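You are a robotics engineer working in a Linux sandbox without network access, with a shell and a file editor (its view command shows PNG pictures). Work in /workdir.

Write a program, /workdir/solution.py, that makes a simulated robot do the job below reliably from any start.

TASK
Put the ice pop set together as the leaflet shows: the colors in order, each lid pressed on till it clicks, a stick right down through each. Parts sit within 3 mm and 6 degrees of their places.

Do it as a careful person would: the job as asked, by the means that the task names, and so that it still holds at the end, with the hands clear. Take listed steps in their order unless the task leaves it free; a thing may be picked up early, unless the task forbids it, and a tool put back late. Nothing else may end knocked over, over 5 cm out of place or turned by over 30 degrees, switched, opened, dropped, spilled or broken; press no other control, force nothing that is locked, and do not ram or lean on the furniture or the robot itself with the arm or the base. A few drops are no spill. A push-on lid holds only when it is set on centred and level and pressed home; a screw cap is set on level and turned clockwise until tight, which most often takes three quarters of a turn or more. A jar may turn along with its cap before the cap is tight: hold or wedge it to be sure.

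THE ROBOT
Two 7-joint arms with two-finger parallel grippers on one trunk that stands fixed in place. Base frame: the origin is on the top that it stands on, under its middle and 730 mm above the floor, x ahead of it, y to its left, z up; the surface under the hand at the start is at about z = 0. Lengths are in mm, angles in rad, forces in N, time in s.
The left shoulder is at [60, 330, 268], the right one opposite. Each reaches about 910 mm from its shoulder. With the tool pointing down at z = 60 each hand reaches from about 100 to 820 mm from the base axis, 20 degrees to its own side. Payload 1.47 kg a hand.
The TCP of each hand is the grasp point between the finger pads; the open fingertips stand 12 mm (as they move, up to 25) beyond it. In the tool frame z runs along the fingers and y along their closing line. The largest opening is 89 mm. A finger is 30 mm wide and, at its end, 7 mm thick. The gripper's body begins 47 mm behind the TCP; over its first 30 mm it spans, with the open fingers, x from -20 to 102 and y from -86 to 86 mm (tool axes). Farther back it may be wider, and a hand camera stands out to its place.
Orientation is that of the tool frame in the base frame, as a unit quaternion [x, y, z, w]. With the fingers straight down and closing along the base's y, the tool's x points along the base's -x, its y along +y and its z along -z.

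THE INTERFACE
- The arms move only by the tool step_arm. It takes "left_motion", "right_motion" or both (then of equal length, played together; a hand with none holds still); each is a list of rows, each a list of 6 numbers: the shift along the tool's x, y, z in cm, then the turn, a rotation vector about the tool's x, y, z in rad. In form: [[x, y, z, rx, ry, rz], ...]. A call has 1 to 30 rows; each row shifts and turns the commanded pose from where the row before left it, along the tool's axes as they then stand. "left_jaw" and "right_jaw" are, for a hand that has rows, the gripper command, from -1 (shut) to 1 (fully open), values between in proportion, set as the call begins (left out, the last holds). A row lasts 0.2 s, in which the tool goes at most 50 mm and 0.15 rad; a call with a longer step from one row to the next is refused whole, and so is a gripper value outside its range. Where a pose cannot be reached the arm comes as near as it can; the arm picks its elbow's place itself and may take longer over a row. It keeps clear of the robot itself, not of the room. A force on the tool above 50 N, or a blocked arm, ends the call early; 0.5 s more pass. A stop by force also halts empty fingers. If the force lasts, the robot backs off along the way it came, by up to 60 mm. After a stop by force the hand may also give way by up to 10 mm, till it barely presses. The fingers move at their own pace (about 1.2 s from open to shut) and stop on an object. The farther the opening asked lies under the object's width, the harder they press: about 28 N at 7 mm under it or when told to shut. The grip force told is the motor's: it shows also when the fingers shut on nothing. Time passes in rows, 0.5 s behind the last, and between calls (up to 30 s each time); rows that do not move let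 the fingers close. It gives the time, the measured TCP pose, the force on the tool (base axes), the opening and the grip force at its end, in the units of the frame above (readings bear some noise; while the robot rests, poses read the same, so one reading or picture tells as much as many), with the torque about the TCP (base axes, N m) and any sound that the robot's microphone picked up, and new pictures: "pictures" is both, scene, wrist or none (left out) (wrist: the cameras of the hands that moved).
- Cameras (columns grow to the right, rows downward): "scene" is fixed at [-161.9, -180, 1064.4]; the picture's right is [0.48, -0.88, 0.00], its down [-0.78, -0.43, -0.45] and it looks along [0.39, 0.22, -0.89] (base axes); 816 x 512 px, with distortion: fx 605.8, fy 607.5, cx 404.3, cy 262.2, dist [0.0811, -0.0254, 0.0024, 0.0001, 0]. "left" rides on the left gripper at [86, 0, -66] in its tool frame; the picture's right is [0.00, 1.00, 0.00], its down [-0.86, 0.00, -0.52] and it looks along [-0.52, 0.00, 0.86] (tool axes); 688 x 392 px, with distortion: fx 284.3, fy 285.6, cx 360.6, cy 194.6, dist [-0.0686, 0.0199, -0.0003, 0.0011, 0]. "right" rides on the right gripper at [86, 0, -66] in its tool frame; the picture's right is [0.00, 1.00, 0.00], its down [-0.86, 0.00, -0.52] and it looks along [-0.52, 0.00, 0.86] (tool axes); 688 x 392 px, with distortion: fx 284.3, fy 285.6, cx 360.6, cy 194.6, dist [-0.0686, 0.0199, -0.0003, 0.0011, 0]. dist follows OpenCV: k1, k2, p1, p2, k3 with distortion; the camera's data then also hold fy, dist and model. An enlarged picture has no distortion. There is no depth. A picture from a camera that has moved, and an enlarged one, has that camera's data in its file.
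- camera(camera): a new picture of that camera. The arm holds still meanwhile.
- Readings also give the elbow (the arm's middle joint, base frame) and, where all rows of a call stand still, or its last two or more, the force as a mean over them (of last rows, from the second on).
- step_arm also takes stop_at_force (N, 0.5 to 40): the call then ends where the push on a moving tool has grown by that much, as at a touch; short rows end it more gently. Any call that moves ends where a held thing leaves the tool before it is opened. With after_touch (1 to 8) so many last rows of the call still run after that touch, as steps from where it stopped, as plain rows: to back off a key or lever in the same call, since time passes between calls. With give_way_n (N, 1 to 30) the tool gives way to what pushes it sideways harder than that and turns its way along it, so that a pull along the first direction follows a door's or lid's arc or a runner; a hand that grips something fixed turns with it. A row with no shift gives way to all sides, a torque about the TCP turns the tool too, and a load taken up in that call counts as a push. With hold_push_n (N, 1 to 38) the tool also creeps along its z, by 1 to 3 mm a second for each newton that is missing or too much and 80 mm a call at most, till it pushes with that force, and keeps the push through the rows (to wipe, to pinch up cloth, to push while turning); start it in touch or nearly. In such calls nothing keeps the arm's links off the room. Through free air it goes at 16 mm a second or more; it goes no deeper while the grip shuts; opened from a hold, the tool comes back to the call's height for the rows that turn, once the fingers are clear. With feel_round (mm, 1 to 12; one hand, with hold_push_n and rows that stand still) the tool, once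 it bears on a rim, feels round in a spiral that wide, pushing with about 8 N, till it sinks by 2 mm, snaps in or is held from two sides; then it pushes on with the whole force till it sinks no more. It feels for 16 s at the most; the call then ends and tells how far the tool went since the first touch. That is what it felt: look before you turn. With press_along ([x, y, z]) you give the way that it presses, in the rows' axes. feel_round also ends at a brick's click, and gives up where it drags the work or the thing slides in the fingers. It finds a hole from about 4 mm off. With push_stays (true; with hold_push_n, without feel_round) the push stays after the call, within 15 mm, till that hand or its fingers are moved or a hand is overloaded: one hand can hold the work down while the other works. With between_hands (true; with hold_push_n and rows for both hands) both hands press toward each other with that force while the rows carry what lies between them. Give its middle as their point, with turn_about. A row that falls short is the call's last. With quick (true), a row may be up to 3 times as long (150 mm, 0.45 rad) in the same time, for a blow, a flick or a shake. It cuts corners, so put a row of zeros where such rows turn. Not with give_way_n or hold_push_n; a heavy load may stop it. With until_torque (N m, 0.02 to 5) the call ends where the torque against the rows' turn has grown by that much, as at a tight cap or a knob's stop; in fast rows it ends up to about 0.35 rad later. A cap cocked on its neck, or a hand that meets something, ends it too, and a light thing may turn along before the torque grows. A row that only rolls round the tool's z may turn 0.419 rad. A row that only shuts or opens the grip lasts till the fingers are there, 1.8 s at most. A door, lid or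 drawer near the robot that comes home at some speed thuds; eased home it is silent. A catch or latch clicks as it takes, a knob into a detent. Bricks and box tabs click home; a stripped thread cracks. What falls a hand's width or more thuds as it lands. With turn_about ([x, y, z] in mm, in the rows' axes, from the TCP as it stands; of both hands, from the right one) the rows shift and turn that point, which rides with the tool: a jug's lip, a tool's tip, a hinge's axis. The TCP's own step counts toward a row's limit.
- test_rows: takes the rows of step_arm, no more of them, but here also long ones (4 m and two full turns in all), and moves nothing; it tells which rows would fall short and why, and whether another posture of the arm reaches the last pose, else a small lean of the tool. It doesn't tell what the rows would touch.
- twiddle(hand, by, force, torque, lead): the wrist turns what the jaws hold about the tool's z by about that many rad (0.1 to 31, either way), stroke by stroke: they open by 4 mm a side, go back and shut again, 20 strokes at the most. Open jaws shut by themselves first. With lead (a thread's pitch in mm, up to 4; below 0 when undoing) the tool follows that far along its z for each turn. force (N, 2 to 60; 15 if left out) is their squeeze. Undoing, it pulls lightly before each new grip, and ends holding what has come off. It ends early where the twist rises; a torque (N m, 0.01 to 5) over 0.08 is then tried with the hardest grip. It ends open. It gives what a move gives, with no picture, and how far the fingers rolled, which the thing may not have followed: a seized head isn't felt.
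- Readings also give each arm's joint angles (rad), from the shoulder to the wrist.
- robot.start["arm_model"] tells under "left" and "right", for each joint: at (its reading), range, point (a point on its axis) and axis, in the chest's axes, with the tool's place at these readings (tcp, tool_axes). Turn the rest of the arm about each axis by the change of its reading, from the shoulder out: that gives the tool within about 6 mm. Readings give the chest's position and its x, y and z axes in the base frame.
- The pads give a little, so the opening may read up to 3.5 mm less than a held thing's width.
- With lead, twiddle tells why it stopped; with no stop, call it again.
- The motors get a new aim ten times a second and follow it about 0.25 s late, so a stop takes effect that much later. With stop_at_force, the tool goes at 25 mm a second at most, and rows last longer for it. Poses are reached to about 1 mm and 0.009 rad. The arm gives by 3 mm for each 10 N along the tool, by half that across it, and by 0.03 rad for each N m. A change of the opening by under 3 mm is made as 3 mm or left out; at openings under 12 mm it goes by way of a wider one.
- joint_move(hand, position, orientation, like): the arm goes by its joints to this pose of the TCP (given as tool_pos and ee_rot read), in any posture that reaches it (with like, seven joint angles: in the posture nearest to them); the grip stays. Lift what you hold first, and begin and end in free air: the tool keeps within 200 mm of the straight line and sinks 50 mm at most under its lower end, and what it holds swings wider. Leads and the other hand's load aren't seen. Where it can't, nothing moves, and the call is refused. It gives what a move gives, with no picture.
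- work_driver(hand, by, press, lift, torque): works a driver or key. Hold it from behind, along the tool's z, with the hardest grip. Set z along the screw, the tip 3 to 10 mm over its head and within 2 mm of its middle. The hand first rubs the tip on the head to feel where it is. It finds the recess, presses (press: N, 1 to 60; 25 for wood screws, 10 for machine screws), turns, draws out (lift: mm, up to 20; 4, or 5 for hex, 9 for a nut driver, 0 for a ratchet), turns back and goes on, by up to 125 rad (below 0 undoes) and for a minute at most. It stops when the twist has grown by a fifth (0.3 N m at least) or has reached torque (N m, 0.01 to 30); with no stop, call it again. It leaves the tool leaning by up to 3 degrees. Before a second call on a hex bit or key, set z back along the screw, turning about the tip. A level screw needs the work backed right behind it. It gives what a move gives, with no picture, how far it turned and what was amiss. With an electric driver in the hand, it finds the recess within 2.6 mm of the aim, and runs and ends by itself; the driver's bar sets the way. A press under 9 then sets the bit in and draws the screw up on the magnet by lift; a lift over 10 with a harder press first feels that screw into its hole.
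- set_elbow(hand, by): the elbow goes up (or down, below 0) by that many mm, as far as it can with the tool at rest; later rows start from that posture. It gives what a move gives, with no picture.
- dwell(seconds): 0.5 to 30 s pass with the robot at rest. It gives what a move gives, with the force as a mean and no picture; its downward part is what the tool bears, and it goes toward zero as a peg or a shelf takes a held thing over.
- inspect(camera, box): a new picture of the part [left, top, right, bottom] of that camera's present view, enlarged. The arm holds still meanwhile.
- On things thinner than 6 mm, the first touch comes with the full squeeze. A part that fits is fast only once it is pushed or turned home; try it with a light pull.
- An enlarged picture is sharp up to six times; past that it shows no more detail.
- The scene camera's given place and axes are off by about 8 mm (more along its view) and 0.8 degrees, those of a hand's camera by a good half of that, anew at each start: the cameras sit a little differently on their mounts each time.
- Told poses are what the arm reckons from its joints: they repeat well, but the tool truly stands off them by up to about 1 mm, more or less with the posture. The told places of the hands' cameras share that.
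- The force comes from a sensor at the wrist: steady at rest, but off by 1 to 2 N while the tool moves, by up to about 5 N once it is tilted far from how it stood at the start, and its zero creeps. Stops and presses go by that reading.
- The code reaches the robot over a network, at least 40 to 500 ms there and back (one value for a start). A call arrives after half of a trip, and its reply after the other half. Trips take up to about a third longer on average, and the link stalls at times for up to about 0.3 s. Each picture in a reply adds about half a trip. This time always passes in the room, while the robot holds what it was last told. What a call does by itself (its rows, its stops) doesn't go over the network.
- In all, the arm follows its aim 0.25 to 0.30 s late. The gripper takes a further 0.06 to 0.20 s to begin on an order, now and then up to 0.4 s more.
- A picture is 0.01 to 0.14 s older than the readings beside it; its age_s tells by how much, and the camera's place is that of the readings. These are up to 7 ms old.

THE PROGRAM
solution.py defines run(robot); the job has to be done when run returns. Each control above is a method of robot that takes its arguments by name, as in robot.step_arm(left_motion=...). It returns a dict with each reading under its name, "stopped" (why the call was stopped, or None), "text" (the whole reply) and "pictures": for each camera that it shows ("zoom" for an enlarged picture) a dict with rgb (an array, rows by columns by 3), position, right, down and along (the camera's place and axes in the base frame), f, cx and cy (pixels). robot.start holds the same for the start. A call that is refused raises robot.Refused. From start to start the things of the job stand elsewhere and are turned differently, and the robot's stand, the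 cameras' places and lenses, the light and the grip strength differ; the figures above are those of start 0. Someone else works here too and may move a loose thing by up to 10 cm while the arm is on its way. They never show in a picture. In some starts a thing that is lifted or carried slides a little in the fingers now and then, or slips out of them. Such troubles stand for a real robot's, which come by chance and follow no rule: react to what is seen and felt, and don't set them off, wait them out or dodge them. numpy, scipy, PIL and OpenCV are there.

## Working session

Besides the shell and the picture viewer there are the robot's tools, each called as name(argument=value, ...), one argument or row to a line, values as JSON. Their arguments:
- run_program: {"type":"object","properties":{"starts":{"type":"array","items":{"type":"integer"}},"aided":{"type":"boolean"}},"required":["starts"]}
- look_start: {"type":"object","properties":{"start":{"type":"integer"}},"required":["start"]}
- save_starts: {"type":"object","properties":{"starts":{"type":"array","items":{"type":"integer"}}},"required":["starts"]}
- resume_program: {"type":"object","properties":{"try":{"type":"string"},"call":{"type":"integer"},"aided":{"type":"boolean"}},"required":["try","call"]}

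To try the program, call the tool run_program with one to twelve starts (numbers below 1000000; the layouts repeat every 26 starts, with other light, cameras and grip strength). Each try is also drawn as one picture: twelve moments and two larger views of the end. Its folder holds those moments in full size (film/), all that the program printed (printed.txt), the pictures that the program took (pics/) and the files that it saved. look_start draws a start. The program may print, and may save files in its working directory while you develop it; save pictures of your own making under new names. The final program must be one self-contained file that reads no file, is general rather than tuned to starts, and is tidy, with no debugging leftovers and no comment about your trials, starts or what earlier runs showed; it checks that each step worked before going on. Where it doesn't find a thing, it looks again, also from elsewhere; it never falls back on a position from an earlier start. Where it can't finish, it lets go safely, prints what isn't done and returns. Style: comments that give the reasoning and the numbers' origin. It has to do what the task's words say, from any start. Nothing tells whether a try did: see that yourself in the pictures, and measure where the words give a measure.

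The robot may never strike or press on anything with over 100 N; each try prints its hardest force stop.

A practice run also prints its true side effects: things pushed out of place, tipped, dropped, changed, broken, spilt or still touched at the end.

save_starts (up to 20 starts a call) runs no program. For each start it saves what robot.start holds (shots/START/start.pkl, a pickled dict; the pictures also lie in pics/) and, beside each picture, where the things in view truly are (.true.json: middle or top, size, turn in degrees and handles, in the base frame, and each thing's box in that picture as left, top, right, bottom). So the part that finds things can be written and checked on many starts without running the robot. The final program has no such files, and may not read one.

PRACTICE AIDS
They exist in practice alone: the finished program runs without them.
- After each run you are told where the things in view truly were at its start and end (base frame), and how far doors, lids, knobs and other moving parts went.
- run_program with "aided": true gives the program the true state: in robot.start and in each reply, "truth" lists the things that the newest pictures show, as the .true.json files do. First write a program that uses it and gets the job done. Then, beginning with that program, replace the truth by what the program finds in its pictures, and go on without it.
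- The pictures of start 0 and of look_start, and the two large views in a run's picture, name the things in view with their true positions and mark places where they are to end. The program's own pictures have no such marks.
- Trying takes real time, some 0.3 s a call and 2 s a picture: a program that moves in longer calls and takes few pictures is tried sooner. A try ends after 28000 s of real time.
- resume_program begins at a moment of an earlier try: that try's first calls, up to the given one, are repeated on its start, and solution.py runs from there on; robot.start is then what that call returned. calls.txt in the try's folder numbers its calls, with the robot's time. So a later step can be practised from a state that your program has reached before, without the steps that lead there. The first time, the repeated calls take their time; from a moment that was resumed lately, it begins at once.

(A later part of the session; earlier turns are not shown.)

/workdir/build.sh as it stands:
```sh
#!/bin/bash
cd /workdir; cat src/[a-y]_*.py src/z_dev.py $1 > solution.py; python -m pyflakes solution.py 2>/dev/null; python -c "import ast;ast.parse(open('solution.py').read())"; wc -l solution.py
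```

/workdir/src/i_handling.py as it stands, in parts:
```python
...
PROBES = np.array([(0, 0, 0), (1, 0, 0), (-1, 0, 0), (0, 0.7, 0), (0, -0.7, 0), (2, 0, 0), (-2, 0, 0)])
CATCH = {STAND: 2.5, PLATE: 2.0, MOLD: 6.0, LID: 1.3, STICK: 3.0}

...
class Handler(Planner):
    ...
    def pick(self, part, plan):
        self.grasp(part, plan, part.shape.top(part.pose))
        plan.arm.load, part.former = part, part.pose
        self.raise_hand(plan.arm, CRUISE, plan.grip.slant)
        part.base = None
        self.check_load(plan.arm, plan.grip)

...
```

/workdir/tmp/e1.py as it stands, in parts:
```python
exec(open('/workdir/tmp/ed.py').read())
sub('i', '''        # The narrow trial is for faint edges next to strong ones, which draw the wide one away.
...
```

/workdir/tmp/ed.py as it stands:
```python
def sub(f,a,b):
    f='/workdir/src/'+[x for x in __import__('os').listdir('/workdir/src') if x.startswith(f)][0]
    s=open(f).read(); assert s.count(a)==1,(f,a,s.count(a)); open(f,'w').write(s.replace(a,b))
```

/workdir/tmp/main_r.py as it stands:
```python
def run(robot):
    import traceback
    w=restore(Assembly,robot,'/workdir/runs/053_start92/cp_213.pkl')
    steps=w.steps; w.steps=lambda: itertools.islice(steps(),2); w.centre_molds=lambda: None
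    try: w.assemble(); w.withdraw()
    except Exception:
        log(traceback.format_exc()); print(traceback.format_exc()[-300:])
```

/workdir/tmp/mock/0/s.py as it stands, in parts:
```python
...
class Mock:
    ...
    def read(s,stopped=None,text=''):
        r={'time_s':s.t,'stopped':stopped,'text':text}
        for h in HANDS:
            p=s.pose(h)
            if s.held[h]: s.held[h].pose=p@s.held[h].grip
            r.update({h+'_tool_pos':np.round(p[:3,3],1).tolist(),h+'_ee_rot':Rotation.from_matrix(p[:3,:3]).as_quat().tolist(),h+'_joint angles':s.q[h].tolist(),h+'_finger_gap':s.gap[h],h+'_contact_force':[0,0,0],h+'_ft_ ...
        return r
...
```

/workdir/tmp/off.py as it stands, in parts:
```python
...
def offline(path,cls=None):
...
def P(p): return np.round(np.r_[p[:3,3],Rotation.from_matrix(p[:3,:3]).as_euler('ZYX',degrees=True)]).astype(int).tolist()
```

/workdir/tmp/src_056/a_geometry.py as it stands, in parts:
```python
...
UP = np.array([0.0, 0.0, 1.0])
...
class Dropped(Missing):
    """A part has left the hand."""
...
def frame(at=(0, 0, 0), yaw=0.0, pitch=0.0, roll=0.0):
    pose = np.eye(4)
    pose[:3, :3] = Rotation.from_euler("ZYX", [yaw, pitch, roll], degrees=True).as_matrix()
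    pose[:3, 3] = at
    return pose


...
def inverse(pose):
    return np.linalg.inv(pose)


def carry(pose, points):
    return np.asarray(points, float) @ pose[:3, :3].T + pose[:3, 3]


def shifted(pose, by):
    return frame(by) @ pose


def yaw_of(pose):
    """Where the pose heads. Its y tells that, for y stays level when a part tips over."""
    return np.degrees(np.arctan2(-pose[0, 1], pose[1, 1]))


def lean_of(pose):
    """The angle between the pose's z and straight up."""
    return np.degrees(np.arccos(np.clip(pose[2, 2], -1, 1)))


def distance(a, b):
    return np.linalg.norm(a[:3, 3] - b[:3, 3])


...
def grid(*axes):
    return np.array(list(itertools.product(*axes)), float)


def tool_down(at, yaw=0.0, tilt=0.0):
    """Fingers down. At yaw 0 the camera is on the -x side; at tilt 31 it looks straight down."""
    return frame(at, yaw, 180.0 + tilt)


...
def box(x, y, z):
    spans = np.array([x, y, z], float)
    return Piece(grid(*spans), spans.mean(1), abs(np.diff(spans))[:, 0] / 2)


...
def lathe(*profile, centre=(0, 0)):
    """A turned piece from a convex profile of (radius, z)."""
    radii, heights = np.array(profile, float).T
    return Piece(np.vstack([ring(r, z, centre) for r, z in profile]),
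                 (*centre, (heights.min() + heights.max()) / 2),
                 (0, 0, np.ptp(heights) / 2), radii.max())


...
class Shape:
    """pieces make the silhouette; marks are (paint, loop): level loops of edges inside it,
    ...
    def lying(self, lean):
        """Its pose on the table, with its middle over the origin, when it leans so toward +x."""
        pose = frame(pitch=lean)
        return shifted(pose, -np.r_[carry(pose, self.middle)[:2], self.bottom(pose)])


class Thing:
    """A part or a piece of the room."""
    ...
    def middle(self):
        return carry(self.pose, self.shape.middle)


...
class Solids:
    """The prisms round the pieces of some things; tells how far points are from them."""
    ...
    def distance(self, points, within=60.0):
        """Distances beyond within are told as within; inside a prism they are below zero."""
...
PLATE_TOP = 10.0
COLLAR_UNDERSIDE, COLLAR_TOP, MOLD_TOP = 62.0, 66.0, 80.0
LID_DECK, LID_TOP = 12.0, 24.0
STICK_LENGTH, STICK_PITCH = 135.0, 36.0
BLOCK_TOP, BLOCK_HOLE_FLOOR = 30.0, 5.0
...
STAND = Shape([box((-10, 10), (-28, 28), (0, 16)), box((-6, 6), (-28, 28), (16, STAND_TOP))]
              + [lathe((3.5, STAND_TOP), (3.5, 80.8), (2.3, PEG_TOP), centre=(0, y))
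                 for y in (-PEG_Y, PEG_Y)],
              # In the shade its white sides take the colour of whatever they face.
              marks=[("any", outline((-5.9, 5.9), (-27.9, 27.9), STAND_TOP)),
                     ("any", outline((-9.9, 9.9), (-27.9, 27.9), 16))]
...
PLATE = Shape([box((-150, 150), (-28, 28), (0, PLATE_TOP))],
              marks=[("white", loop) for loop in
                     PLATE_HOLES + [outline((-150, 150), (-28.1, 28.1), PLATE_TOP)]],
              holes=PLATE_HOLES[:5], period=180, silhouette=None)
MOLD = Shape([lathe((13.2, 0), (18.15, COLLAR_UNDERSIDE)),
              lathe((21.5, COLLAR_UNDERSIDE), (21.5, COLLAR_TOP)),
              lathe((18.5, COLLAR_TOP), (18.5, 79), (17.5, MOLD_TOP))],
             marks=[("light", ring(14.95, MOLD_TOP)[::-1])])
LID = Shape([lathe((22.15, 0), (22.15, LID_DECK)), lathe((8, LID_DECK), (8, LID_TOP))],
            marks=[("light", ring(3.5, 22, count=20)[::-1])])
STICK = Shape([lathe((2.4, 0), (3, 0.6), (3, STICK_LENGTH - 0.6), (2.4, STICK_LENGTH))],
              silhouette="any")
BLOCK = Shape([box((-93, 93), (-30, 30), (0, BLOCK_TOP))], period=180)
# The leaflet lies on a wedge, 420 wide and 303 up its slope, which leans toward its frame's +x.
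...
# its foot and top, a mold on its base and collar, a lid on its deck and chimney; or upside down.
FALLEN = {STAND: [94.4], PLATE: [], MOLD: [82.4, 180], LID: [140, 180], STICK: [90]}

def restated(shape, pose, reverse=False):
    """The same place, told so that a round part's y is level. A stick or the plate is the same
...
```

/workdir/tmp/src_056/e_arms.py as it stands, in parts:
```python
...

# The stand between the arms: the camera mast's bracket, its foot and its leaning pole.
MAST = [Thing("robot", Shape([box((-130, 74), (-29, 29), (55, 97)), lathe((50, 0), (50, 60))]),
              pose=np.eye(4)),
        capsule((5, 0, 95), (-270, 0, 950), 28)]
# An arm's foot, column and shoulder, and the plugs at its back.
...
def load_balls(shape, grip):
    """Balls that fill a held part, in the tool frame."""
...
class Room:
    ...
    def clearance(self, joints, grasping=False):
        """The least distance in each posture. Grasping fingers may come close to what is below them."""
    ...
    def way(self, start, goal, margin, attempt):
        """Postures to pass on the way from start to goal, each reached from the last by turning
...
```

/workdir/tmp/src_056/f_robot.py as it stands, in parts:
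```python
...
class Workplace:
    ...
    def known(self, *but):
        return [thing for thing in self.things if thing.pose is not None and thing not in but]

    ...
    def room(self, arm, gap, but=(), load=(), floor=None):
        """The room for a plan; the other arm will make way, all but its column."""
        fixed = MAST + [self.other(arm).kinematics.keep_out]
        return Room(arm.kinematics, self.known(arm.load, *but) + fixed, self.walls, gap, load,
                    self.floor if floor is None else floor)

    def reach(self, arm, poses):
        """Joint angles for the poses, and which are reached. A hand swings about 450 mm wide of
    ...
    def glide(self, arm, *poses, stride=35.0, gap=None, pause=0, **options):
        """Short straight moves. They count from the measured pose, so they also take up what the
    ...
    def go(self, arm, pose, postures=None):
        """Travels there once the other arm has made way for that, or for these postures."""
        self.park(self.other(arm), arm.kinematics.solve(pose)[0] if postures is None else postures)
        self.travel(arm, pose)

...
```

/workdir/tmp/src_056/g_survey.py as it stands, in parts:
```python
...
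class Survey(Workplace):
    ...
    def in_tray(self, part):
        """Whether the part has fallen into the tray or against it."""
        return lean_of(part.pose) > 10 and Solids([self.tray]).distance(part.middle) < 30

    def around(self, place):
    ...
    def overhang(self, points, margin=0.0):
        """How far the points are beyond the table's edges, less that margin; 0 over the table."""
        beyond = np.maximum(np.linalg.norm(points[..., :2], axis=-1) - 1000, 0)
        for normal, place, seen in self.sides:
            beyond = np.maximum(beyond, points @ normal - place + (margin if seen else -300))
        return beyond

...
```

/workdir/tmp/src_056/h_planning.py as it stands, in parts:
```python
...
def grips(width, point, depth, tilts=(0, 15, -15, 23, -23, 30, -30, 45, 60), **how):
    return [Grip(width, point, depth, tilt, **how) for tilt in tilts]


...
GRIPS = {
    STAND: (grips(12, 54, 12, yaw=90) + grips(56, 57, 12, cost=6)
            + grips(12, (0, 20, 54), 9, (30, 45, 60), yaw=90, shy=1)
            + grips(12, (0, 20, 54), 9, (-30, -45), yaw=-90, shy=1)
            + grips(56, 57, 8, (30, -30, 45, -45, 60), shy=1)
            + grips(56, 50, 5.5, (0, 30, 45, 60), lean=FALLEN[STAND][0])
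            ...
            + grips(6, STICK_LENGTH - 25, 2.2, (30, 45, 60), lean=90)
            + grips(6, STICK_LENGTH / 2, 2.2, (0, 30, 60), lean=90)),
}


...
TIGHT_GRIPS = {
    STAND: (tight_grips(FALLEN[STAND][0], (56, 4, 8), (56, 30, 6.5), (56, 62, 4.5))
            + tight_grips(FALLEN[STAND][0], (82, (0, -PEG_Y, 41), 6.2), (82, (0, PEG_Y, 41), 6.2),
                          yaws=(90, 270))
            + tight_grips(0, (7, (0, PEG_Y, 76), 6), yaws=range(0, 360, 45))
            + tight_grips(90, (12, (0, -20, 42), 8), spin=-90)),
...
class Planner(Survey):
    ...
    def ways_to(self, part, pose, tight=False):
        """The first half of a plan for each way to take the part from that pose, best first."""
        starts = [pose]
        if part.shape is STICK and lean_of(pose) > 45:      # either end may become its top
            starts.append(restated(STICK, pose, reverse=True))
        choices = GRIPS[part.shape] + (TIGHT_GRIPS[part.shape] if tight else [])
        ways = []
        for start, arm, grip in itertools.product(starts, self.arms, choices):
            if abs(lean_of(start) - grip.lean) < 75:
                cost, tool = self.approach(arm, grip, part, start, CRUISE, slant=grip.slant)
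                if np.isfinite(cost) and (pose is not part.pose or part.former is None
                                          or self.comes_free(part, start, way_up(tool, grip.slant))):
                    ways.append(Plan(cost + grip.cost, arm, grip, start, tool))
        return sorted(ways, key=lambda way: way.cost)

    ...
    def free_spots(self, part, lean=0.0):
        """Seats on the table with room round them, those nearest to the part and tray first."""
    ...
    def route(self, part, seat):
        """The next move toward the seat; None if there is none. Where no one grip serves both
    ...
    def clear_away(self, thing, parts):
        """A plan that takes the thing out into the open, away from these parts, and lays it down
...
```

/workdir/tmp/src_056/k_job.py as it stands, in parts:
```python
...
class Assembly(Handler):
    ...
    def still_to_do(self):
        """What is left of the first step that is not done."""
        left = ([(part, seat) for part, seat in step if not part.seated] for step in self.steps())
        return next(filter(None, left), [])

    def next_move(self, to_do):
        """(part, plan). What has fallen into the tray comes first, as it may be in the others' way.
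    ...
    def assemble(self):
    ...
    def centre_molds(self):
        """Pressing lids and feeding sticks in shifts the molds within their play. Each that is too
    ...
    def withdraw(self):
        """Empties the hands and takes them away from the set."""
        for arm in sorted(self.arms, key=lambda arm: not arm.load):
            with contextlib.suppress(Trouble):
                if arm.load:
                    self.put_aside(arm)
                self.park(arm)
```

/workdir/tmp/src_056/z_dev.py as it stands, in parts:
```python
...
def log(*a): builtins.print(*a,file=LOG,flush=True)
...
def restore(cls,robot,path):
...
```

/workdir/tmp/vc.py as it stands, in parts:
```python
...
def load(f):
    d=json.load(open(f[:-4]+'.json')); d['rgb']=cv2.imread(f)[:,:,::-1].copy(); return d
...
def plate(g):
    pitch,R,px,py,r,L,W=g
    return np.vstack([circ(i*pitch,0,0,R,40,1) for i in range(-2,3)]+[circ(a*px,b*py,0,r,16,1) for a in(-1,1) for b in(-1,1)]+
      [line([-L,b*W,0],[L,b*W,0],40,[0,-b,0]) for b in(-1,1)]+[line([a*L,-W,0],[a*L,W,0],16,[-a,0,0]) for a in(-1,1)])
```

View /workdir/tmp/a.png

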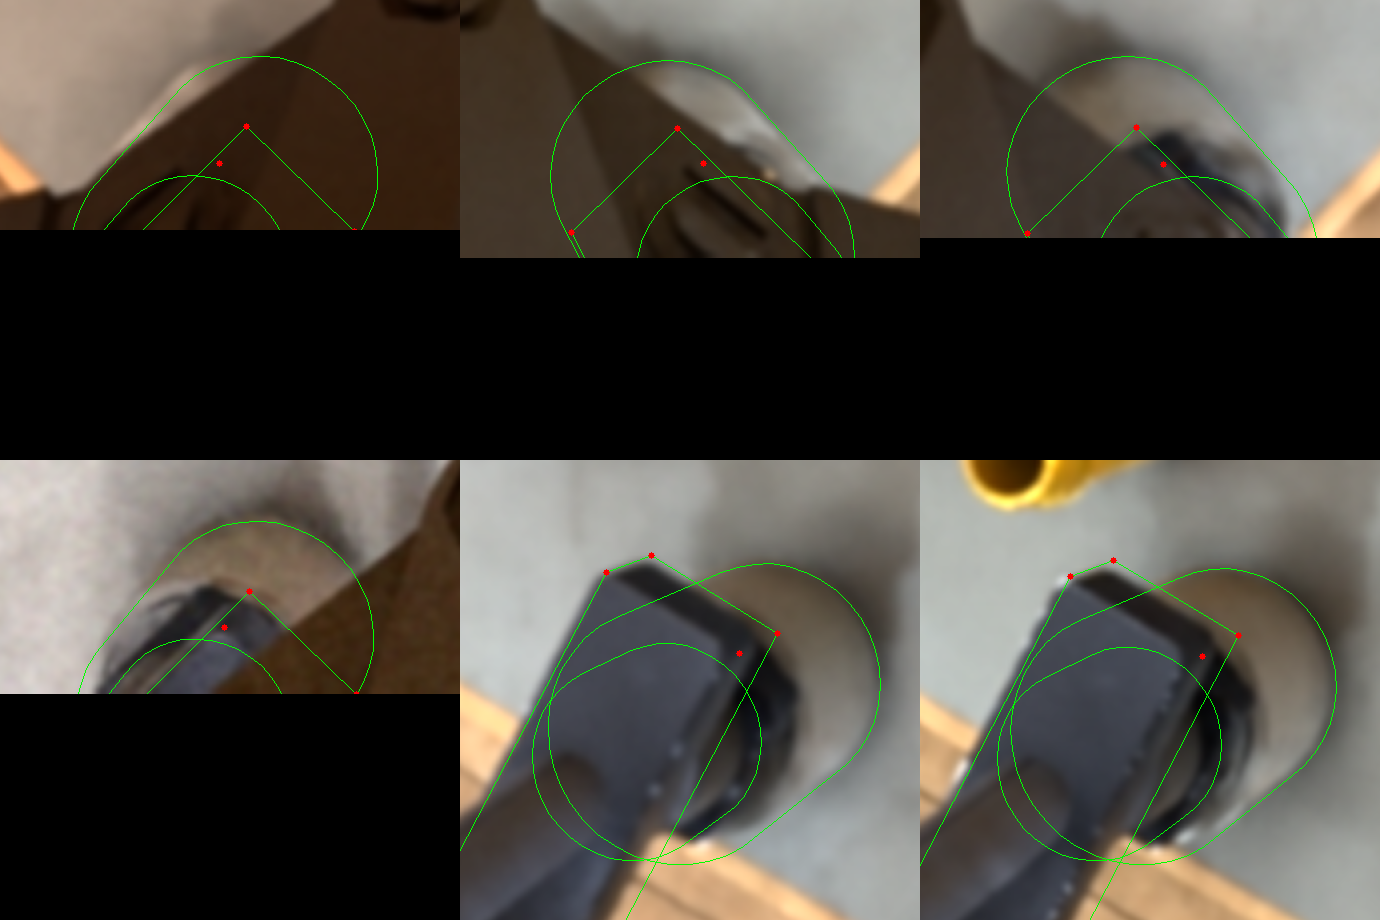

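```bash
cd /workdir && python - <<'E'
p='src/e_arms.py'; s=open(p).read()
old='''# The stand between the arms: the camera mast's bracket, its foot and its leaning pole.
MAST = [Thing("robot", Shape([box((-130, 74), (-29, 29), (55, 97)), lathe((50, 0), (50, 60))]),
              pose=np.eye(4)),
'''
new='''# The stand between the arms: the camera mast's foot, neck and bracket, and its leaning pole.
MAST = [Thing("robot", Shape([lathe((50, 0), (50, 60)), lathe((36, 60), (36, 81)),
                              box((-130, 73), (-28, 28), (81, 105))]), pose=np.eye(4)),
'''
assert old in s; open(p,'w').write(s.replace(old,new))
E
cat > tmp/mc.py <<'E'
# random fallen poses; does the planner have a next move?  mc.py SEED COUNT
exec(open('/workdir/tmp/off.py').read())
import re
def cases():
    out=[]
    for d in sorted(glob.glob('/workdir/runs/049*')+glob.glob('/workdir/runs/05[019]*')):
        out+=sorted(glob.glob(d+'/cp_*.pkl'))[:-1]
    return out
def fall(w,part,seat,R):
    sh=part.shape
    along=R.uniform() if R.uniform()<.45 else 0
    at=part.middle*(1-along)+seat.pose[:3,3]*along
    at=at+np.r_[R.normal(0,{STAND:35,PLATE:20,MOLD:55,LID:45,STICK:55}[sh],2),0]
    lean=R.choice({STAND:[94.4,94.4,94.4,0],PLATE:[0],MOLD:[82.4],LID:[0,140,140,180],STICK:[90]}[sh])
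    yaw=yaw_of(part.pose)+R.normal(0,20) if sh is PLATE else R.uniform(0,360)
    pose=frame((at[0],at[1],0),yaw)@sh.lying(lean)
    loc=carry(inverse(w.tray.pose),carry(pose,sh.middle))
    intray=abs(loc[0])<150 and abs(loc[1])<42 and sh is not PLATE
    if intray: pose=shifted(pose,4.2*UP)
    S=Solids(w.known(part)+w.fixed)
    pts=np.linspace(sh.corners,sh.middle,5).reshape(-1,3)
    if sh in(STICK,PLATE,STAND): pts=np.vstack([pts,grid(*[np.linspace(a,b,2+int((b-a)/12)) for a,b in zip(sh.low+(sh is STICK),sh.high-(sh is STICK))])])
    def pen(p): return np.maximum(-S.distance(carry(p,pts),1)+.0,0).sum()
    c=pen(pose); step=30
    for _ in range(60):
        if c<.3: break
        m=frame(carry(pose,sh.middle))
        tr=[shifted(pose,step*np.array([np.cos(a),np.sin(a),0])) for a in np.arange(8)*np.pi/4]+[m@frame(yaw=s*step)@inverse(m)@pose for s in(-1,1)]
        cs=[pen(t) for t in tr]; k=np.argmin(cs)
        if cs[k]<c and (cs[k]>0 or step<2): pose,c=tr[k],cs[k]
        else: step=max(step/2,1)
    if c>.3 or w.overhang(carry(pose,sh.middle))>0: return None
    return restated(sh,pose)
def judge(cp,k,pose):
    w=offline(cp); part,seat=w.still_to_do()[k]
    part.former,part.pose,part.base=part.pose,pose,None
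    try:
        t,plan=w.next_move([(part,seat)]); return 'ok' if t is part else 'nb',w,part
    except Blocked: return 'STUCK',w,part
def describe(w,part):
    pts=carry(part.pose,np.linspace(part.shape.corners,part.shape.middle,3).reshape(-1,3))
    near=sorted((Solids([t]).distance(pts,100).min(),t.name) for t in w.known(part)+w.fixed)
    return '%s lean %d at %s tray %s near %s'%(part.name,lean_of(part.pose),part.middle.round().astype(int)[:2],carry(inverse(w.tray.pose),part.middle).round().astype(int),[(n,int(d)) for d,n in near[:3] if d<40])
if __name__=='__main__':
    R=np.random.default_rng(int(sys.argv[1])); C=cases(); res=[]
    while len(res)<int(sys.argv[2]):
        cp=C[R.integers(len(C))]; w=offline(cp); todo=w.still_to_do()
        if not todo: continue
        part,seat=todo[0]
        if lean_of(part.pose)>10: continue
        pose=fall(w,part,seat,R)
        if pose is None: continue
        t=time.time(); r,w,part=judge(cp,0,pose); res.append((cp,pose,r,part.name))
        print(len(res)-1,r,'%.0fs'%(time.time()-t),cp[14:-4],describe(w,part),flush=True)
        pickle.dump(res,open('/workdir/tmp/mc_%s.pkl'%sys.argv[1],'wb'))
E
python - <<'E'
exec(open('/workdir/tmp/off.py').read())
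c,pose=pickle.load(open('/workdir/tmp/c107.pkl','rb'))
w=offline(c); m=w.molds[4]; m.former,m.pose=m.pose,pose
t,p=w.next_move(w.still_to_do()); print(t.name,p.arm.hand,p.grip.width,p.grip.tilt,p.grip.slant,P(p.pick),p.seat and P(p.seat.pose))
E
export OMP_NUM_THREADS=1 OPENBLAS_NUM_THREADS=1; (timeout 500 python tmp/mc.py 1 300 > tmp/mc1.txt 2>&1 &) ; timeout 500 python tmp/mc.py 2 300 > tmp/mc2.txt 2>&1; sleep 3; cat tmp/mc[12].txt | wc -l; grep -v " ok " tmp/mc[12].txt | cut -c5-
```

```text
purple mold right 80 15 0.7 [64, -6, 33, 171, -45, -179] [70, -150, 13, 0, 82, 0]
322
mc1.txt:27 nb 4s 049_start96/cp_120 stand lean 94 at [  52 -218] tray [-177 -283    8] near [('purple mold', 0), ('robot', 3)]
mc1.txt:31 STUCK 24s 050_start83/cp_714 stick lean 89 at [302 -69] tray [26  0  7] near [('tray', 1), ('yellow mold', 13), ('green mold', 14)]
mc1.txt:42 STUCK 5s 049_start93/cp_159 red mold lean 82 at [127 286] tray [-245 -143   18] near [('robot', 0)]
mc1.txt:49 STUCK 1s 050_start91/cp_537 yellow lid lean 0 at [201 -76] tray [ 60 -23  16] near [('green mold', 0), ('tray', 0), ('purple mold', 8)]
mc1.txt:62 STUCK 1s 050_start88/cp_407 orange lid lean 0 at [ 344 -171] tray [ 26 -12  16] near [('tray', 0), ('green mold', 0), ('yellow mold', 3)]
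mc1.txt:63 STUCK 6s 049_start79/cp_295 red lid lean 139 at [311  61] tray [34 28 19] near [('tray', 0), ('yellow mold', 0), ('green mold', 1)]
mc1.txt:78 STUCK 11s 051_start92/cp_666 purple mold lean 82 at [258 286] tray [117  31  23] near [('tray', 0), ('stand', 7), ('green mold', 13)]
mc1.txt:94 STUCK 6s 051_start97/cp_376 red lid lean 140 at [ 278 -135] tray [ 18 -35  19] near [('tray', 0), ('yellow mold', 0), ('green mold', 6)]
mc1.txt:135 nb 2s 049_start93/cp_414 orange lid lean 0 at [ 109 -401] tray [ 436 -229   12] near [('robot', 0)]
mc1.txt:148 STUCK 12s 049_start93/cp_707 stick lean 90 at [508 -82] tray [158 200   3] near [('stick block', 0), ('leaflet', 3), ('stick', 27)]
mc1.txt:160 nb 2s 050_start91/cp_408 red lid lean 0 at [ 364 -314] tray [343  33  12] near [('stick block', 0), ('stick', 27), ('stick', 37)]
mc1.txt:162 STUCK 24s 059_start107/cp_519 stick lean 90 at [283 -84] tray [-55  19   7] near [('tray', 0), ('red mold', 12), ('orange mold', 12)]
mc2.txt:1 nb 11s 049_start93/cp_159 red mold lean 82 at [279 161] tray [-106   -4   23] near [('tray', 0), ('stand', 8), ('rack plate', 24)]
mc2.txt:5 STUCK 10s 050_start86/cp_611 stick lean 90 at [ 522 -435] tray [303 203   3] near [('stick block', 1), ('stick', 32), ('stick', 37)]
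mc2.txt:10 STUCK 1s 059_start108/cp_298 red lid lean 0 at [276 106] tray [ 53 -24  16] near [('tray', 0), ('green mold', 0), ('purple mold', 13)]
mc2.txt:14 STUCK 1s 050_start89/cp_451 yellow lid lean 0 at [ 273 -106] tray [-64 -23  16] near [('tray', 0), ('orange mold', 2), ('red mold', 4)]
mc2.txt:49 STUCK 5s 050_start83/cp_480 green lid lean 139 at [ 323 -139] tray [94 24 19] near [('tray', 0), ('purple mold', 0), ('stand', 9)]
mc2.txt:52 STUCK 10s 049_start81/cp_258 green mold lean 82 at [ 353 -169] tray [56 10 23] near [('tray', 0), ('yellow mold', 1), ('rack plate', 24)]
mc2.txt:83 STUCK 6s 050_start91/cp_408 red lid lean 140 at [239 -19] tray [23 34 19] near [('green mold', 0), ('tray', 0), ('yellow mold', 1)]
mc2.txt:93 STUCK 10s 049_start93/cp_159 red mold lean 82 at [300 138] tray [-82  15  23] near [('tray', 0), ('stand', 3), ('rack plate', 24)]
mc2.txt:99 STUCK 11s 049_start81/cp_603 stick lean 90 at [ 500 -216] tray [192  83   3] near [('stick block', 7), ('tray', 32), ('stick', 34)]
mc2.txt:101 STUCK 3s 051_start98/cp_652 green lid lean 140 at [ 114 -264] tray [ 239 -125   14] near [('robot', 0)]
mc2.txt:104 nb 10s 050_start84/cp_258 orange mold lean 82 at [ 210 -126] tray [-31 -16  23] near [('tray', 0), ('red mold', 6), ('rack plate', 24)]
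mc2.txt:110 STUCK 6s 051_start101/cp_245 green mold lean 82 at [ 97 395] tray [-424 -229   18] near [('robot', 0)]
mc2.txt:115 STUCK 21s 050_start87/cp_541 stick lean 90 at [301  54] tray [ 6 -9  7] near [('tray', 0), ('orange mold', 11), ('yellow mold', 11)]
mc2.txt:120 STUCK 23s 059_start107/cp_548 stick lean 90 at [ 246 -154] tray [-31 -56   7] near [('tray', 0), ('orange mold', 11), ('yellow mold', 14)]
mc2.txt:143 STUCK 21s 049_start78/cp_682 stick lean 90 at [205 -36] tray [ 55 -59   3] near [('tray', 0), ('stand', 34), ('yellow mold', 38)]
mc2.txt:153 STUCK 1s 051_start97/cp_376 red lid lean 0 at [ 315 -194] tray [75  5 16] near [('green mold', 0), ('tray', 0), ('purple mold', 1)]
```

```bash
cd /workdir && cat tmp/ed.py && sed -n 1,100p src/k_job.py && grep -n "in_tray" src/*.py
```

```text
def sub(f,a,b):
    f='/workdir/src/'+[x for x in __import__('os').listdir('/workdir/src') if x.startswith(f)][0]
    s=open(f).read(); assert s.count(a)==1,(f,a,s.count(a)); open(f,'w').write(s.replace(a,b))


# ---------------------------------------------------------------------------------------------
# The job
# ---------------------------------------------------------------------------------------------

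LID_ON_MOLD = 71.0      # the height of a clicked lid's edge on its mold
MOLD_FLOOR = 4.0
MOVES = 12              # the most that one part is given, with relays and mishaps
# The plate's play on the pegs and a mold's in the plate add up to nearly 4 mm. Of the 3 mm allowed,
# the stick's play in the lid takes 0.5 and the measure's doubt as much again.
CENTRED = 1.7


class Assembly(Handler):
    """Works through the leaflet."""

    def steps(self):
        """The leaflet's steps, each as a list of (part, seat)."""
        yield [(stand, Seat([self.tray], frame((x, 0, TRAY_FLOOR)), SOCKET_TOP - TRAY_FLOOR))
               for stand, x in zip(self.stands, (-SOCKET_X, SOCKET_X))]
        yield [(self.plate, Seat(self.stands, frame(STAND_TOP * UP), PEG_TOP - STAND_TOP))]
        if self.plate.pose[:3, 0] @ self.tray.pose[:3, 0] < 0:
            self.plate.pose = self.plate.pose @ frame(yaw=180)
        hung = PLATE_TOP - COLLAR_UNDERSIDE
        yield [(mold, Seat([self.plate], frame((PITCH * (k - 2), 0, hung)), COLLAR_UNDERSIDE))
               for k, mold in enumerate(self.molds)]
        yield [(lid, Seat([mold], frame(LID_ON_MOLD * UP), MOLD_TOP - LID_ON_MOLD))
               for lid, mold in zip(self.lids, self.molds)]
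        below = LID_ON_MOLD - MOLD_FLOOR
        yield [(stick, Seat([lid], frame(-below * UP), LID_TOP + below))
               for stick, lid in zip(self.sticks, self.lids)]

    def still_to_do(self):
        """What is left of the first step that is not done."""
        left = ([(part, seat) for part, seat in step if not part.seated] for step in self.steps())
        return next(filter(None, left), [])

    def next_move(self, to_do):
        """(part, plan). What has fallen into the tray comes first, as it may be in the others' way.
        A part that cannot go on from where it is is taken out into the open. Where that cannot be
        done, ways that have failed are tried again, and then its neighbours moved."""
        parts = [part for part, _ in to_do]
        while True:
            for part, seat in sorted(to_do, key=lambda pair: not self.in_tray(pair[0])):
                if plan := self.route(part, seat) or (self.in_tray(part) and self.clear_away(part, [part])):
                    return part, plan
            stuck = [part for part in parts if not self.ways_to(part, part.pose)]
            for thing in stuck if self.failed else self.neighbours(parts):
                if plan := self.clear_away(thing, parts):
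                    return thing, plan
            if not self.failed:
                raise Blocked(f"no hand can take the {parts[0].name} to its place")
            self.failed.clear()

    def move(self, part, plan):
        """One move of a part. After a mishap the hand is emptied and the things are found again,
        so that the next move starts from what is truly there."""
        note("PLAN", part.name, plan.arm.hand, "tilt", plan.grip.tilt, "width", plan.grip.width, "cost", plan.cost, "relay" * (not (plan.seat and plan.seat.supports)), plan.pick, plan.place)
        arm, tool = plan.arm, plan.pick
        try:
            self.pick(part, plan)
            if not plan.seat:
                self.put_aside(arm)
                raise Missing(part, "has been set down by feel")
            tool = plan.place
            self.place(part, plan)
        except Trouble as trouble:
            note("TROUBLE", trouble)
            lost = [trouble.thing] if isinstance(trouble, Missing) else []
            if not isinstance(trouble, Dropped):
                self.failed.append((arm, tool))
            if arm.load:
                lost.append(part)
                with contextlib.suppress(Dropped):
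                    self.put_aside(arm)
            self.let_go(arm, arm.gap + 10 * isinstance(trouble, Dropped))
            if isinstance(trouble, Dropped) and distance(part.pose, part.former) < 40:
                part.pose, lost = part.former, []       # it has hardly left its place; the next look tells
            for thing in lost:
                self.find_again(thing)
        checkpoint(self, part.name)

    def assemble(self):
        self.floor = CRUISE - 15
        self.stands.sort(key=lambda stand: carry(inverse(self.tray.pose), stand.middle)[0])
        moves = collections.Counter()
        while to_do := self.still_to_do():
            part, plan = self.next_move(to_do)
            moves[part] += 1
            if moves[part] > MOVES:
                raise Trouble(f"the {part.name} would not go into its place")
            self.move(part, plan)
        self.centre_molds()

    def measure_set(self):
        """The way from each lid to its place over the tray. Lids and tray are measured in the same
        pictures, one picture at a time, so that the arm's errors cancel."""
        places = np.array([(PITCH * (k - 2), 0) for k in range(len(self.lids))])
        for arm in sorted(self.arms, key=lambda arm: arm.parked):
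src/g_survey.py:160:    def in_tray(self, part):
src/i_handling.py:96:        best, lead = None, GOOD_FIT - 0.1 * self.in_tray(thing)
src/k_job.py:45:            for part, seat in sorted(to_do, key=lambda pair: not self.in_tray(pair[0])):
src/k_job.py:46:                if plan := self.route(part, seat) or (self.in_tray(part) and self.clear_away(part, [part])):
src/z_dev.py:65:def truth_in_tray(robot):
```

```bash
cd /workdir && cp -r src tmp/src_059 && cat > tmp/e60.py <<'E'
exec(open('/workdir/tmp/ed.py').read())
sub('k','''LID_ON_MOLD = 71.0      # the height of a clicked lid's edge on its mold
MOLD_FLOOR = 4.0
''','')
sub('a','''COLLAR_UNDERSIDE, COLLAR_TOP, MOLD_TOP = 62.0, 66.0, 80.0
LID_DECK, LID_TOP = 12.0, 24.0
''','''MOLD_FLOOR, COLLAR_UNDERSIDE, COLLAR_TOP, MOLD_TOP = 4.0, 62.0, 66.0, 80.0
LID_DECK, LID_TOP = 12.0, 24.0
LID_ON_MOLD = 71.0              # the height of a clicked lid's edge on its mold
''')
sub('a','''BLOCK = Shape([box(''','''# A mold with its lid on, and with the room for a stick, which it may or may not have.
POP = Shape(MOLD.pieces[:2] + [lathe(*((radius, LID_ON_MOLD + z) for z in span)) for radius, span in
                               ((22.15, (0, LID_DECK)), (8, (LID_DECK, LID_TOP)))]
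            + [lathe((3, LID_ON_MOLD + LID_TOP), (3, MOLD_FLOOR + STICK_LENGTH))],
            blind=lambda p: (p[:, 2] > LID_ON_MOLD + LID_DECK) & (np.hypot(p[:, 0], p[:, 1]) < 4))
BLOCK = Shape([box(''')
sub('a','''LID: [140, 180], STICK: [90]}''','''LID: [140, 180], STICK: [90], POP: []}''')
sub('g','''        return lean_of(part.pose) > 10 and Solids([self.tray]).distance(part.middle) < 30
''','''        return (part.shape in FALLEN and part.former is not None and not part.seated
                and Solids([self.tray]).distance(part.middle) < 30)
''')
sub('h','''            + grips(6, STICK_LENGTH / 2, 2.2, (0, 30, 60), lean=90)),
}''','''            + grips(6, STICK_LENGTH / 2, 2.2, (0, 30, 60), lean=90)),
    POP: grips(16, LID_ON_MOLD + 18.5, 6, (0, 15, -15, 23, -23, 30, -30)),      # by the lid's chimney
}''')
sub('h','''        choices = GRIPS[part.shape] + (TIGHT_GRIPS[part.shape] if tight else [])
''','''        choices = GRIPS[part.shape] + TIGHT_GRIPS.get(part.shape, []) * tight
''')
sub('i','''MOLD: 6.0, LID: 1.3, STICK: 3.0}''','''MOLD: 6.0, LID: 1.3, STICK: 3.0, POP: 6.0}''')
sub('i','''        plan.arm.load, part.former = part, part.pose
''','''        plan.arm.load, part.former, part.seated = part, part.pose, False
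''')
sub('k','''        """(part, plan). What has fallen into the tray comes first, as it may be in the others' way.
        A part that cannot go on from where it is is taken out into the open. Where that cannot be
        done, ways that have failed are tried again, and then its neighbours moved."""
        parts = [part for part, _ in to_do]
        while True:
            for part, seat in sorted(to_do, key=lambda pair: not self.in_tray(pair[0])):
                if plan := self.route(part, seat) or (self.in_tray(part) and self.clear_away(part, [part])):
                    return part, plan
''','''        """(part, plan). What has fallen into the tray comes first, as it may be in the others' way.
        A part that cannot go on from where it is is taken out into the open. Where that cannot be
        done, ways that have failed are tried again, and then its neighbours moved."""
        seats, parts = dict(to_do), [part for part, _ in to_do]
        for part in filter(self.in_tray, self.known()):
            if plan := (part in seats and self.route(part, seats[part])) or self.clear_away(part, [part]):
                return part, plan
            if move := self.uncover(part):
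                return move
        while True:
            for part, seat in to_do:
                if plan := self.route(part, seat):
                    return part, plan
''')
sub('k','''    def move(self, part, plan):
''','''    def uncover(self, part):
        """(thing, plan) that takes the nearest mold out of the rack, or at last the plate off it; None
        if no hand would get at the part even then. The steps build the rack up again afterwards."""
        things = self.things
        self.things = [thing for thing in things if thing in self.stands or not thing.seated]
        ways = self.ways_to(part, part.pose, tight=True)
        self.things = things
        covers = [mold for mold in self.molds if mold.seated] or [self.plate] * self.plate.seated
        for cover in sorted(covers, key=lambda cover: np.linalg.norm(cover.middle - part.middle)):
            self.regroup(cover)
            if plan := ways and self.clear_away(cover, [part]):
                return cover, plan
        self.regroup()
        return None

    def regroup(self, leaving=None):
        """A mold that is out of the rack, or leaving it, counts as one thing with its lid and stick."""
        for mold, lid, stick in zip(self.molds, self.lids, self.sticks):
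            whole = lid.seated and (mold is leaving or not mold.seated)
            if whole != (mold.shape is POP):
                mold.shape = POP if whole else MOLD
                for rider, height in ((lid, LID_ON_MOLD), (stick, MOLD_FLOOR))[:1 + stick.seated]:
                    rider.pose = None if whole else shifted(mold.pose, height * UP)
                    rider.base = None if whole else self.tray

    def move(self, part, plan):
''')
sub('k','''            self.move(part, plan)
        self.centre_molds()''','''            self.move(part, plan)
            self.regroup()
        self.centre_molds()''')
E
python tmp/e60.py && cat > tmp/mc2.py <<'E'
# plays the planner's moves through, as if each worked
exec(open('/workdir/tmp/mc.py').read().split("if __name__")[0])
def play(cp,pose):
    w=offline(cp); part,seat=w.still_to_do()[0]
    part.former,part.pose,part.base=part.pose,pose,None
    desc=describe(w,part); out=[]; start=[t for t in w.things if t.seated]
    try:
        for _ in range(30):
            todo=w.still_to_do()
            if not todo or (part.seated and all(t.seated for t in start)): return 'ok',desc,out
            t,plan=w.next_move(todo)
            t.former,t.seated,t.base=t.pose,False,None
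            if plan.seat is None:
                t.pose=w.free_spots(t,lean_of(t.pose))[0].pose
            else:
                t.pose=plan.seat.pose
                if plan.seat.supports: t.seated,t.base=True,w.tray
            nm=t.name.split(); out.append((nm[0][0]+nm[1][0].upper() if len(nm)>1 else nm[0][2])+('' if t.seated else '~'))
            w.regroup()
        return 'LOOP',desc,out
    except Blocked: return 'STUCK',desc,out
if __name__=='__main__':
  for s in sys.argv[1:]:
    for k,(cp,pose,r,name) in enumerate(pickle.load(open('/workdir/tmp/mc_%s.pkl'%s,'rb'))):
        if r!='ok':
            t=time.time(); r2,desc,out=play(cp,pose); print(s,k,r,'->',r2,'%.0fs'%(time.time()-t),desc,' '.join(out),flush=True)
E
export OMP_NUM_THREADS=1 OPENBLAS_NUM_THREADS=1; (timeout 560 python tmp/mc2.py 1 > tmp/p1.txt 2>&1 &) ; timeout 560 python tmp/mc2.py 2 > tmp/p2.txt 2>&1; sleep 5; cat tmp/p[12].txt
```

```text
1 27 nb -> ok 10s stand lean 94 at [  52 -218] tray [-177 -283    8] near [('purple mold', 0), ('robot', 3)] pM~ a~ a~ a~ a
1 31 STUCK -> ok 150s stick lean 89 at [302 -69] tray [26  0  7] near [('tray', 1), ('yellow mold', 13), ('green mold', 14)] gM~ yM~ pM~ oM~ rM~ rP~ i~ rP~ rP rM oM yM gM pM i
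1 42 STUCK -> STUCK 8s red mold lean 82 at [127 286] tray [-245 -143   18] near [('robot', 0)] oM yM gM pM
1 49 STUCK -> ok 15s yellow lid lean 0 at [201 -76] tray [ 60 -23  16] near [('green mold', 0), ('tray', 0), ('purple mold', 8)] gM~ pM~ yM~ oM~ rM~ rP~ yL~ rP rM oM yM gM pM yL
1 62 STUCK -> ok 16s orange lid lean 0 at [ 344 -171] tray [ 26 -12  16] near [('tray', 0), ('green mold', 0), ('yellow mold', 3)] gM~ yM~ oM~ pM~ rM~ rP~ oL~ rP rM oM yM gM pM oL
1 63 STUCK -> ok 47s red lid lean 139 at [311  61] tray [34 28 19] near [('tray', 0), ('yellow mold', 0), ('green mold', 1)] gM~ yM~ pM~ oM~ rM~ rP~ rL~ rP rM oM yM gM pM rL~ rL~ rL
1 78 STUCK -> ok 70s purple mold lean 82 at [258 286] tray [117  31  23] near [('tray', 0), ('stand', 7), ('green mold', 13)] gM~ yM~ oM~ rM~ rP~ pM~ rP rM oM yM gM pM~ pM~ pM
1 94 STUCK -> ok 47s red lid lean 140 at [ 278 -135] tray [ 18 -35  19] near [('tray', 0), ('yellow mold', 0), ('green mold', 6)] yM~ gM~ oM~ pM~ rM~ rP~ rL~ rP rM oM yM gM pM rL~ rL~ rL
1 135 nb -> STUCK 8s orange lid lean 0 at [ 109 -401] tray [ 436 -229   12] near [('robot', 0)] yL gL pL~ pL
1 148 STUCK -> ok 14s stick lean 90 at [508 -82] tray [158 200   3] near [('stick block', 0), ('leaflet', 3), ('stick', 27)] i i i~ i~ i
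1 160 nb -> STUCK 12s red lid lean 0 at [ 364 -314] tray [343  33  12] near [('stick block', 0), ('stick', 27), ('stick', 37)] oL yL~ yL gL~ gL pL
1 162 STUCK -> ok 154s stick lean 90 at [283 -84] tray [-55  19   7] near [('tray', 0), ('red mold', 12), ('orange mold', 12)] oM~ rM~ yM~ gM~ pM~ rP~ i~ rP rM oM yM gM pM i
2 1 nb -> ok 22s red mold lean 82 at [279 161] tray [-106   -4   23] near [('tray', 0), ('stand', 8), ('rack plate', 24)] rP~ rM~ rP rM~ rM~ rM
2 5 STUCK -> STUCK 10s stick lean 90 at [ 522 -435] tray [303 203   3] near [('stick block', 1), ('stick', 32), ('stick', 37)] i i i
2 10 STUCK -> ok 6s red lid lean 0 at [276 106] tray [ 53 -24  16] near [('tray', 0), ('green mold', 0), ('purple mold', 13)] gM~ pM~ rL~ gM pM rL
2 14 STUCK -> ok 14s yellow lid lean 0 at [ 273 -106] tray [-64 -23  16] near [('tray', 0), ('orange mold', 2), ('red mold', 4)] oM~ rM~ yM~ gM~ pM~ rP~ yL~ rP rM oM yM gM pM yL
2 49 STUCK -> ok 48s green lid lean 139 at [ 323 -139] tray [94 24 19] near [('tray', 0), ('purple mold', 0), ('stand', 9)] pM~ gM~ yM~ oM~ rM~ rP~ gL~ rP rM oM yM gM pM gL~ gL~ gL
2 52 STUCK -> ok 67s green mold lean 82 at [ 353 -169] tray [56 10 23] near [('tray', 0), ('yellow mold', 1), ('rack plate', 24)] yM~ oM~ rM~ rP~ gM~ rP rM oM yM gM~ gM~ gM
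2 83 STUCK -> ok 12s red lid lean 140 at [239 -19] tray [23 34 19] near [('green mold', 0), ('tray', 0), ('yellow mold', 1)] yM~ rL~ yM rL~ rL
2 93 STUCK -> ok 23s red mold lean 82 at [300 138] tray [-82  15  23] near [('tray', 0), ('stand', 3), ('rack plate', 24)] rP~ rM~ rP rM~ rM~ rM
2 99 STUCK -> ok 11s stick lean 90 at [ 500 -216] tray [192  83   3] near [('stick block', 7), ('tray', 32), ('stick', 34)] i i~ i
2 101 STUCK -> STUCK 3s green lid lean 140 at [ 114 -264] tray [ 239 -125   14] near [('robot', 0)] pL
2 104 nb -> ok 32s orange mold lean 82 at [ 210 -126] tray [-31 -16  23] near [('tray', 0), ('red mold', 6), ('rack plate', 24)] rM~ rP~ oM~ rP rM oM~ oM
2 110 STUCK -> STUCK 5s green mold lean 82 at [ 97 395] tray [-424 -229   18] near [('robot', 0)] pM
2 115 STUCK -> ok 136s stick lean 90 at [301  54] tray [ 6 -9  7] near [('tray', 0), ('orange mold', 11), ('yellow mold', 11)] yM~ gM~ oM~ pM~ rM~ rP~ i~ rP rM oM yM gM pM i
2 120 STUCK -> ok 158s stick lean 90 at [ 246 -154] tray [-31 -56   7] near [('tray', 0), ('orange mold', 11), ('yellow mold', 14)] oM~ yM~ rM~ gM~ pM~ rP~ i~ rP rM oM yM gM pM i
```

```bash
cd /workdir && cat > tmp/bury.py <<'E'
def bury(w,arm,R):
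    part=arm.load; room=w.room(arm,arm.gap+12,load=load_balls(part.shape,part.grip),floor=0.)
    ty=yaw_of(w.tray.pose); tools=[]; ys=[]
    for _ in range(2500):
        side=R.choice([-1,1]); x=R.uniform(-90,90); y=R.uniform(0,50); z=R.uniform(15,65)
        tool=tool_down((0,0,0),ty+90*side+R.uniform(-1,1)*(85 if part.shape in(STICK,MOLD) else 25),R.uniform(20,62))
        tools.append(shifted(tool,carry(w.tray.pose,(x,y*side,z))-carry(tool@part.grip,part.shape.middle))); ys.append(y+z/5)
    j,ok=w.reach(arm,tools); ok[ok]=room.clearance(j[ok])>1.5
    for k in sorted(np.flatnonzero(ok),key=lambda k:ys[k]):
        path=[tools[k]@frame((0,0,-b)) for b in np.linspace(0,130 if part.shape is STICK else 90,10)]
        j,r=w.reach(arm,path); c=room.clearance(j)
        if r.all() and c.min()>1.5 and c[-1]>12:
            try: w.go(arm,path[-1])
            except Blocked: continue
            w.glide(arm,path[0],stride=8.,pause=2)
            log('TROUBLE INJECT %d %d %d'%tuple(carry(inverse(w.tray.pose),part.middle)))
            arm.load=None; w.glide(arm,gap=arm.gap+12,pause=4); w.glide(arm,path[-1],stride=15.,pause=2)
            w.glide(arm,shifted(arm.pose,60*UP),pause=2)
            part.former=shifted(part.former,50*UP) if distance(part.pose,part.former)<40 else part.former
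            raise Dropped(part,'slipped out of the hand')
    log('TROUBLE NO INJECT')
def inject(w,chosen,R):
    pick=w.pick
    def pick2(part,plan):
        pick(part,plan)
        if part in chosen and plan.seat and plan.seat.supports:
            chosen.remove(part); bury(w,plan.arm,R)
    w.pick=pick2
E
grep CHECKPOINT runs/059_start108/log.txt | tail -8; cat tmp/callno.py; python tmp/callno.py 059_start108 $(grep CHECKPOINT runs/059_start108/log.txt | tail -3 | head -1 | cut -d' ' -f2)
```

```text
CHECKPOINT 573 stick t 938.7 cpu 82
CHECKPOINT 604 stick t 991.2 cpu 84
CHECKPOINT 631 stick t 1034.0 cpu 86
CHECKPOINT 656 stick t 1072.6 cpu 87
CHECKPOINT 681 stick t 1112.0 cpu 88
CHECKPOINT 708 nudge t 1156.7 cpu 91
CHECKPOINT 735 nudge t 1202.7 cpu 92
CHECKPOINT 765 nudge t 1252.4 cpu 95
# callno.py RUN N : number in calls.txt of log call N
import sys,re
run,n=sys.argv[1],int(sys.argv[2]); L=open(f'/workdir/runs/{run}/log.txt').read().split('\n')
t=[l for l in L if l.startswith('CHECKPOINT %d '%n)][0].split()[-3]; print(t)
C=open(f'/workdir/runs/{run}/calls.txt').read().split('\n')
for l in C:
    m=re.findall(r'\d+\.\d+',l)
    if m and abs(float(m[0])-float(t))<3: print(l[:110])
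1156.7
707 1154.1 s step_arm
708 1156.7 s step_arm
709 1158.3 s step_arm
```

```bash
cd /workdir && python tmp/callno.py 059_start108 631; (cat tmp/bury.py; cat <<'E'
def run(robot):
    import traceback
    w=restore(Assembly,robot,'/workdir/runs/059_start108/cp_631.pkl')
    inject(w,[w.sticks[3]],np.random.default_rng(1))
    try: w.assemble(); w.withdraw()
    except Exception:
        log(traceback.format_exc()); print(traceback.format_exc()[-300:])
E
) > tmp/main_r.py; ./build.sh tmp/main_r.py
```

```text
1034.0
629 1031.8 s step_arm
630 1034.0 s step_arm
631 1034.3 s inspect
632 1036.1 s step_arm
2621 solution.py
```

resume_program(
  try="059_start108",
  call=631,
)

```text
start 108: the program ran to its end; ended at 1420 s after 217 calls; force stops 0; side effects: none; picture: runs/060_start108/film.png
truly, at the start (base frame, mm): drip tray middle [307.0, 155.0, 9.0], turned -97.0 degrees; end stand middle [285.0, 488.0, 41.0], turned -124.0 degrees; end stand middle [383.0, 409.0, 41.0], turned -165.0 degrees; rack plate middle [419.0, 161.0, 5.0], turned 90.0 degrees; red pop mold middle [174.0, 251.0, 40.0], turned 16.0 degrees; wooden stick middle [556.0, -58.0, 73.0], turned -129.0 degrees; wooden stick middle [533.0, -86.0, 73.0], turned -129.0 degrees; yellow pop mold middle [145.0, 537.0, 40.0], turned -63.0 degrees; wooden stick middle [510.0, -114.0, 73.0], turned -129.0 degrees; green pop mold middle [265.0, 552.0, 40.0], turned -90.0 degrees; wooden stick middle [487.0, -142.0, 73.0], turned -129.0 degrees; purple pop mold middle [457.0, 548.0, 40.0], turned 44.0 degrees; wooden stick middle [464.0, -170.0, 73.0], turned -129.0 degrees; red mold lid middle [382.0, -107.0, 12.0], turned -110.0 degrees; orange mold lid middle [197.0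, -268.0, 12.0], turned 159.0 degrees; green mold lid middle [89.0, 67.0, 12.0], turned 5.0 degrees
truly, at the end (base frame, mm): drip tray middle [307.0, 155.0, 9.0], turned -97.0 degrees; end stand middle [322.0, 292.0, 45.0], turned 84.0 degrees; end stand middle [291.0, 18.0, 45.0], turned -97.0 degrees; rack plate middle [306.0, 156.0, 77.0], turned 83.0 degrees; red pop mold middle [319.0, 255.0, 60.0], turned 38.0 degrees; wooden stick middle [293.0, 55.0, 92.0], turned -96.0 degrees; orange pop mold middle [311.0, 205.0, 60.0], turned -102.0 degrees; wooden stick middle [301.0, 105.0, 92.0], turned -81.0 degrees; yellow pop mold middle [307.0, 156.0, 60.0], turned 129.0 degrees; wooden stick middle [307.0, 156.0, 91.0], turned -90.0 degrees; green pop mold middle [301.0, 106.0, 60.0], turned 167.0 degrees; wooden stick middle [311.0, 204.0, 92.0], turned -112.0 degrees; purple pop mold middle [294.0, 56.0, 60.0], turned -24.0 degrees; wooden stick middle [318.0, 255.0, 92.0], turned -7.0 degrees; red mold lid middle [319.0, 255.0, 103.0], turned -59.0 degrees; orange mold lid middle [311.0, 205.0, 103.0], turned -73.0 degrees
```

```bash
cd /workdir; python tmp/sm.py 060; grep -n "PLAN\|TROUBLE\|identify" runs/060_start108/log.txt | cut -c1-200
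```

```text
060_start108:  i> [#649 INJECT 79 15 54] [#652 stick DROP] i>45~ i>45 i>
  SEEN right [-0.32, 0.99] [-0.1, -0.48] [0.16, -1.69] [-0.01, 0.25] [0.58, -1.07] [3.91, 3.66, 3.8, 4.0, 4.0]
  NUDGE yellow lid right [1.7, -0.02, -0.0] left [-0.2, -0.31, -0.1] force [0.1, 1.0, -0.1]
  SEEN right [-0.36, 0.88] [-0.08, -0.51] [0.06, -1.94] [-0.06, 0.0] [0.49, -1.14] [3.99, 3.67, 3.92, 4.0, 4.0]
  NUDGE yellow lid right [1.93, -0.15, -0.0] left [0.13, -0.32, 0.2] force [0.3, 0.5, -0.6]
  SEEN right [-0.34, 0.89] [-0.15, -0.53] [-0.71, 0.29] [-0.06, 0.05] [0.53, -1.06] [3.98, 3.79, 3.9, 4.0, 4.0]
   t 1386.3 cpu 36
3:PLAN stick right tilt 0 width 6 cost 0.09  [533.2, -85.1, 139.7, 50.5, -0.0, -180.0] [301.6, 106.5, 158.7, 68.7, 0.0, -180.0]
26:TROUBLE INJECT 79 15 54
30:TROUBLE the stick slipped out of the hand
50:identify stick 0.65 0.88 [269.7, 97.6, 6.7, -16.5, 83.9, 0.0]
63:PLAN stick right tilt 45 width 6 cost 136.35 relay [395.8, 53.2, 45.9, 176.8, -37.2, 161.1] [140.0, 110.7, 28.9, 90.0, -45.0, 180.0]
105:PLAN stick right tilt 45 width 6 cost 21.97  [134.5, 130.0, 28.9, 89.7, -45.0, -180.0] [277.9, 96.1, 140.8, -156.3, 45.0, -180.0]
154:PLAN stick right tilt 0 width 6 cost 0.01  [556.1, -57.3, 139.7, 110.5, -0.0, 180.0] [294.5, 55.9, 158.7, 143.8, -0.0, -180.0]
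```

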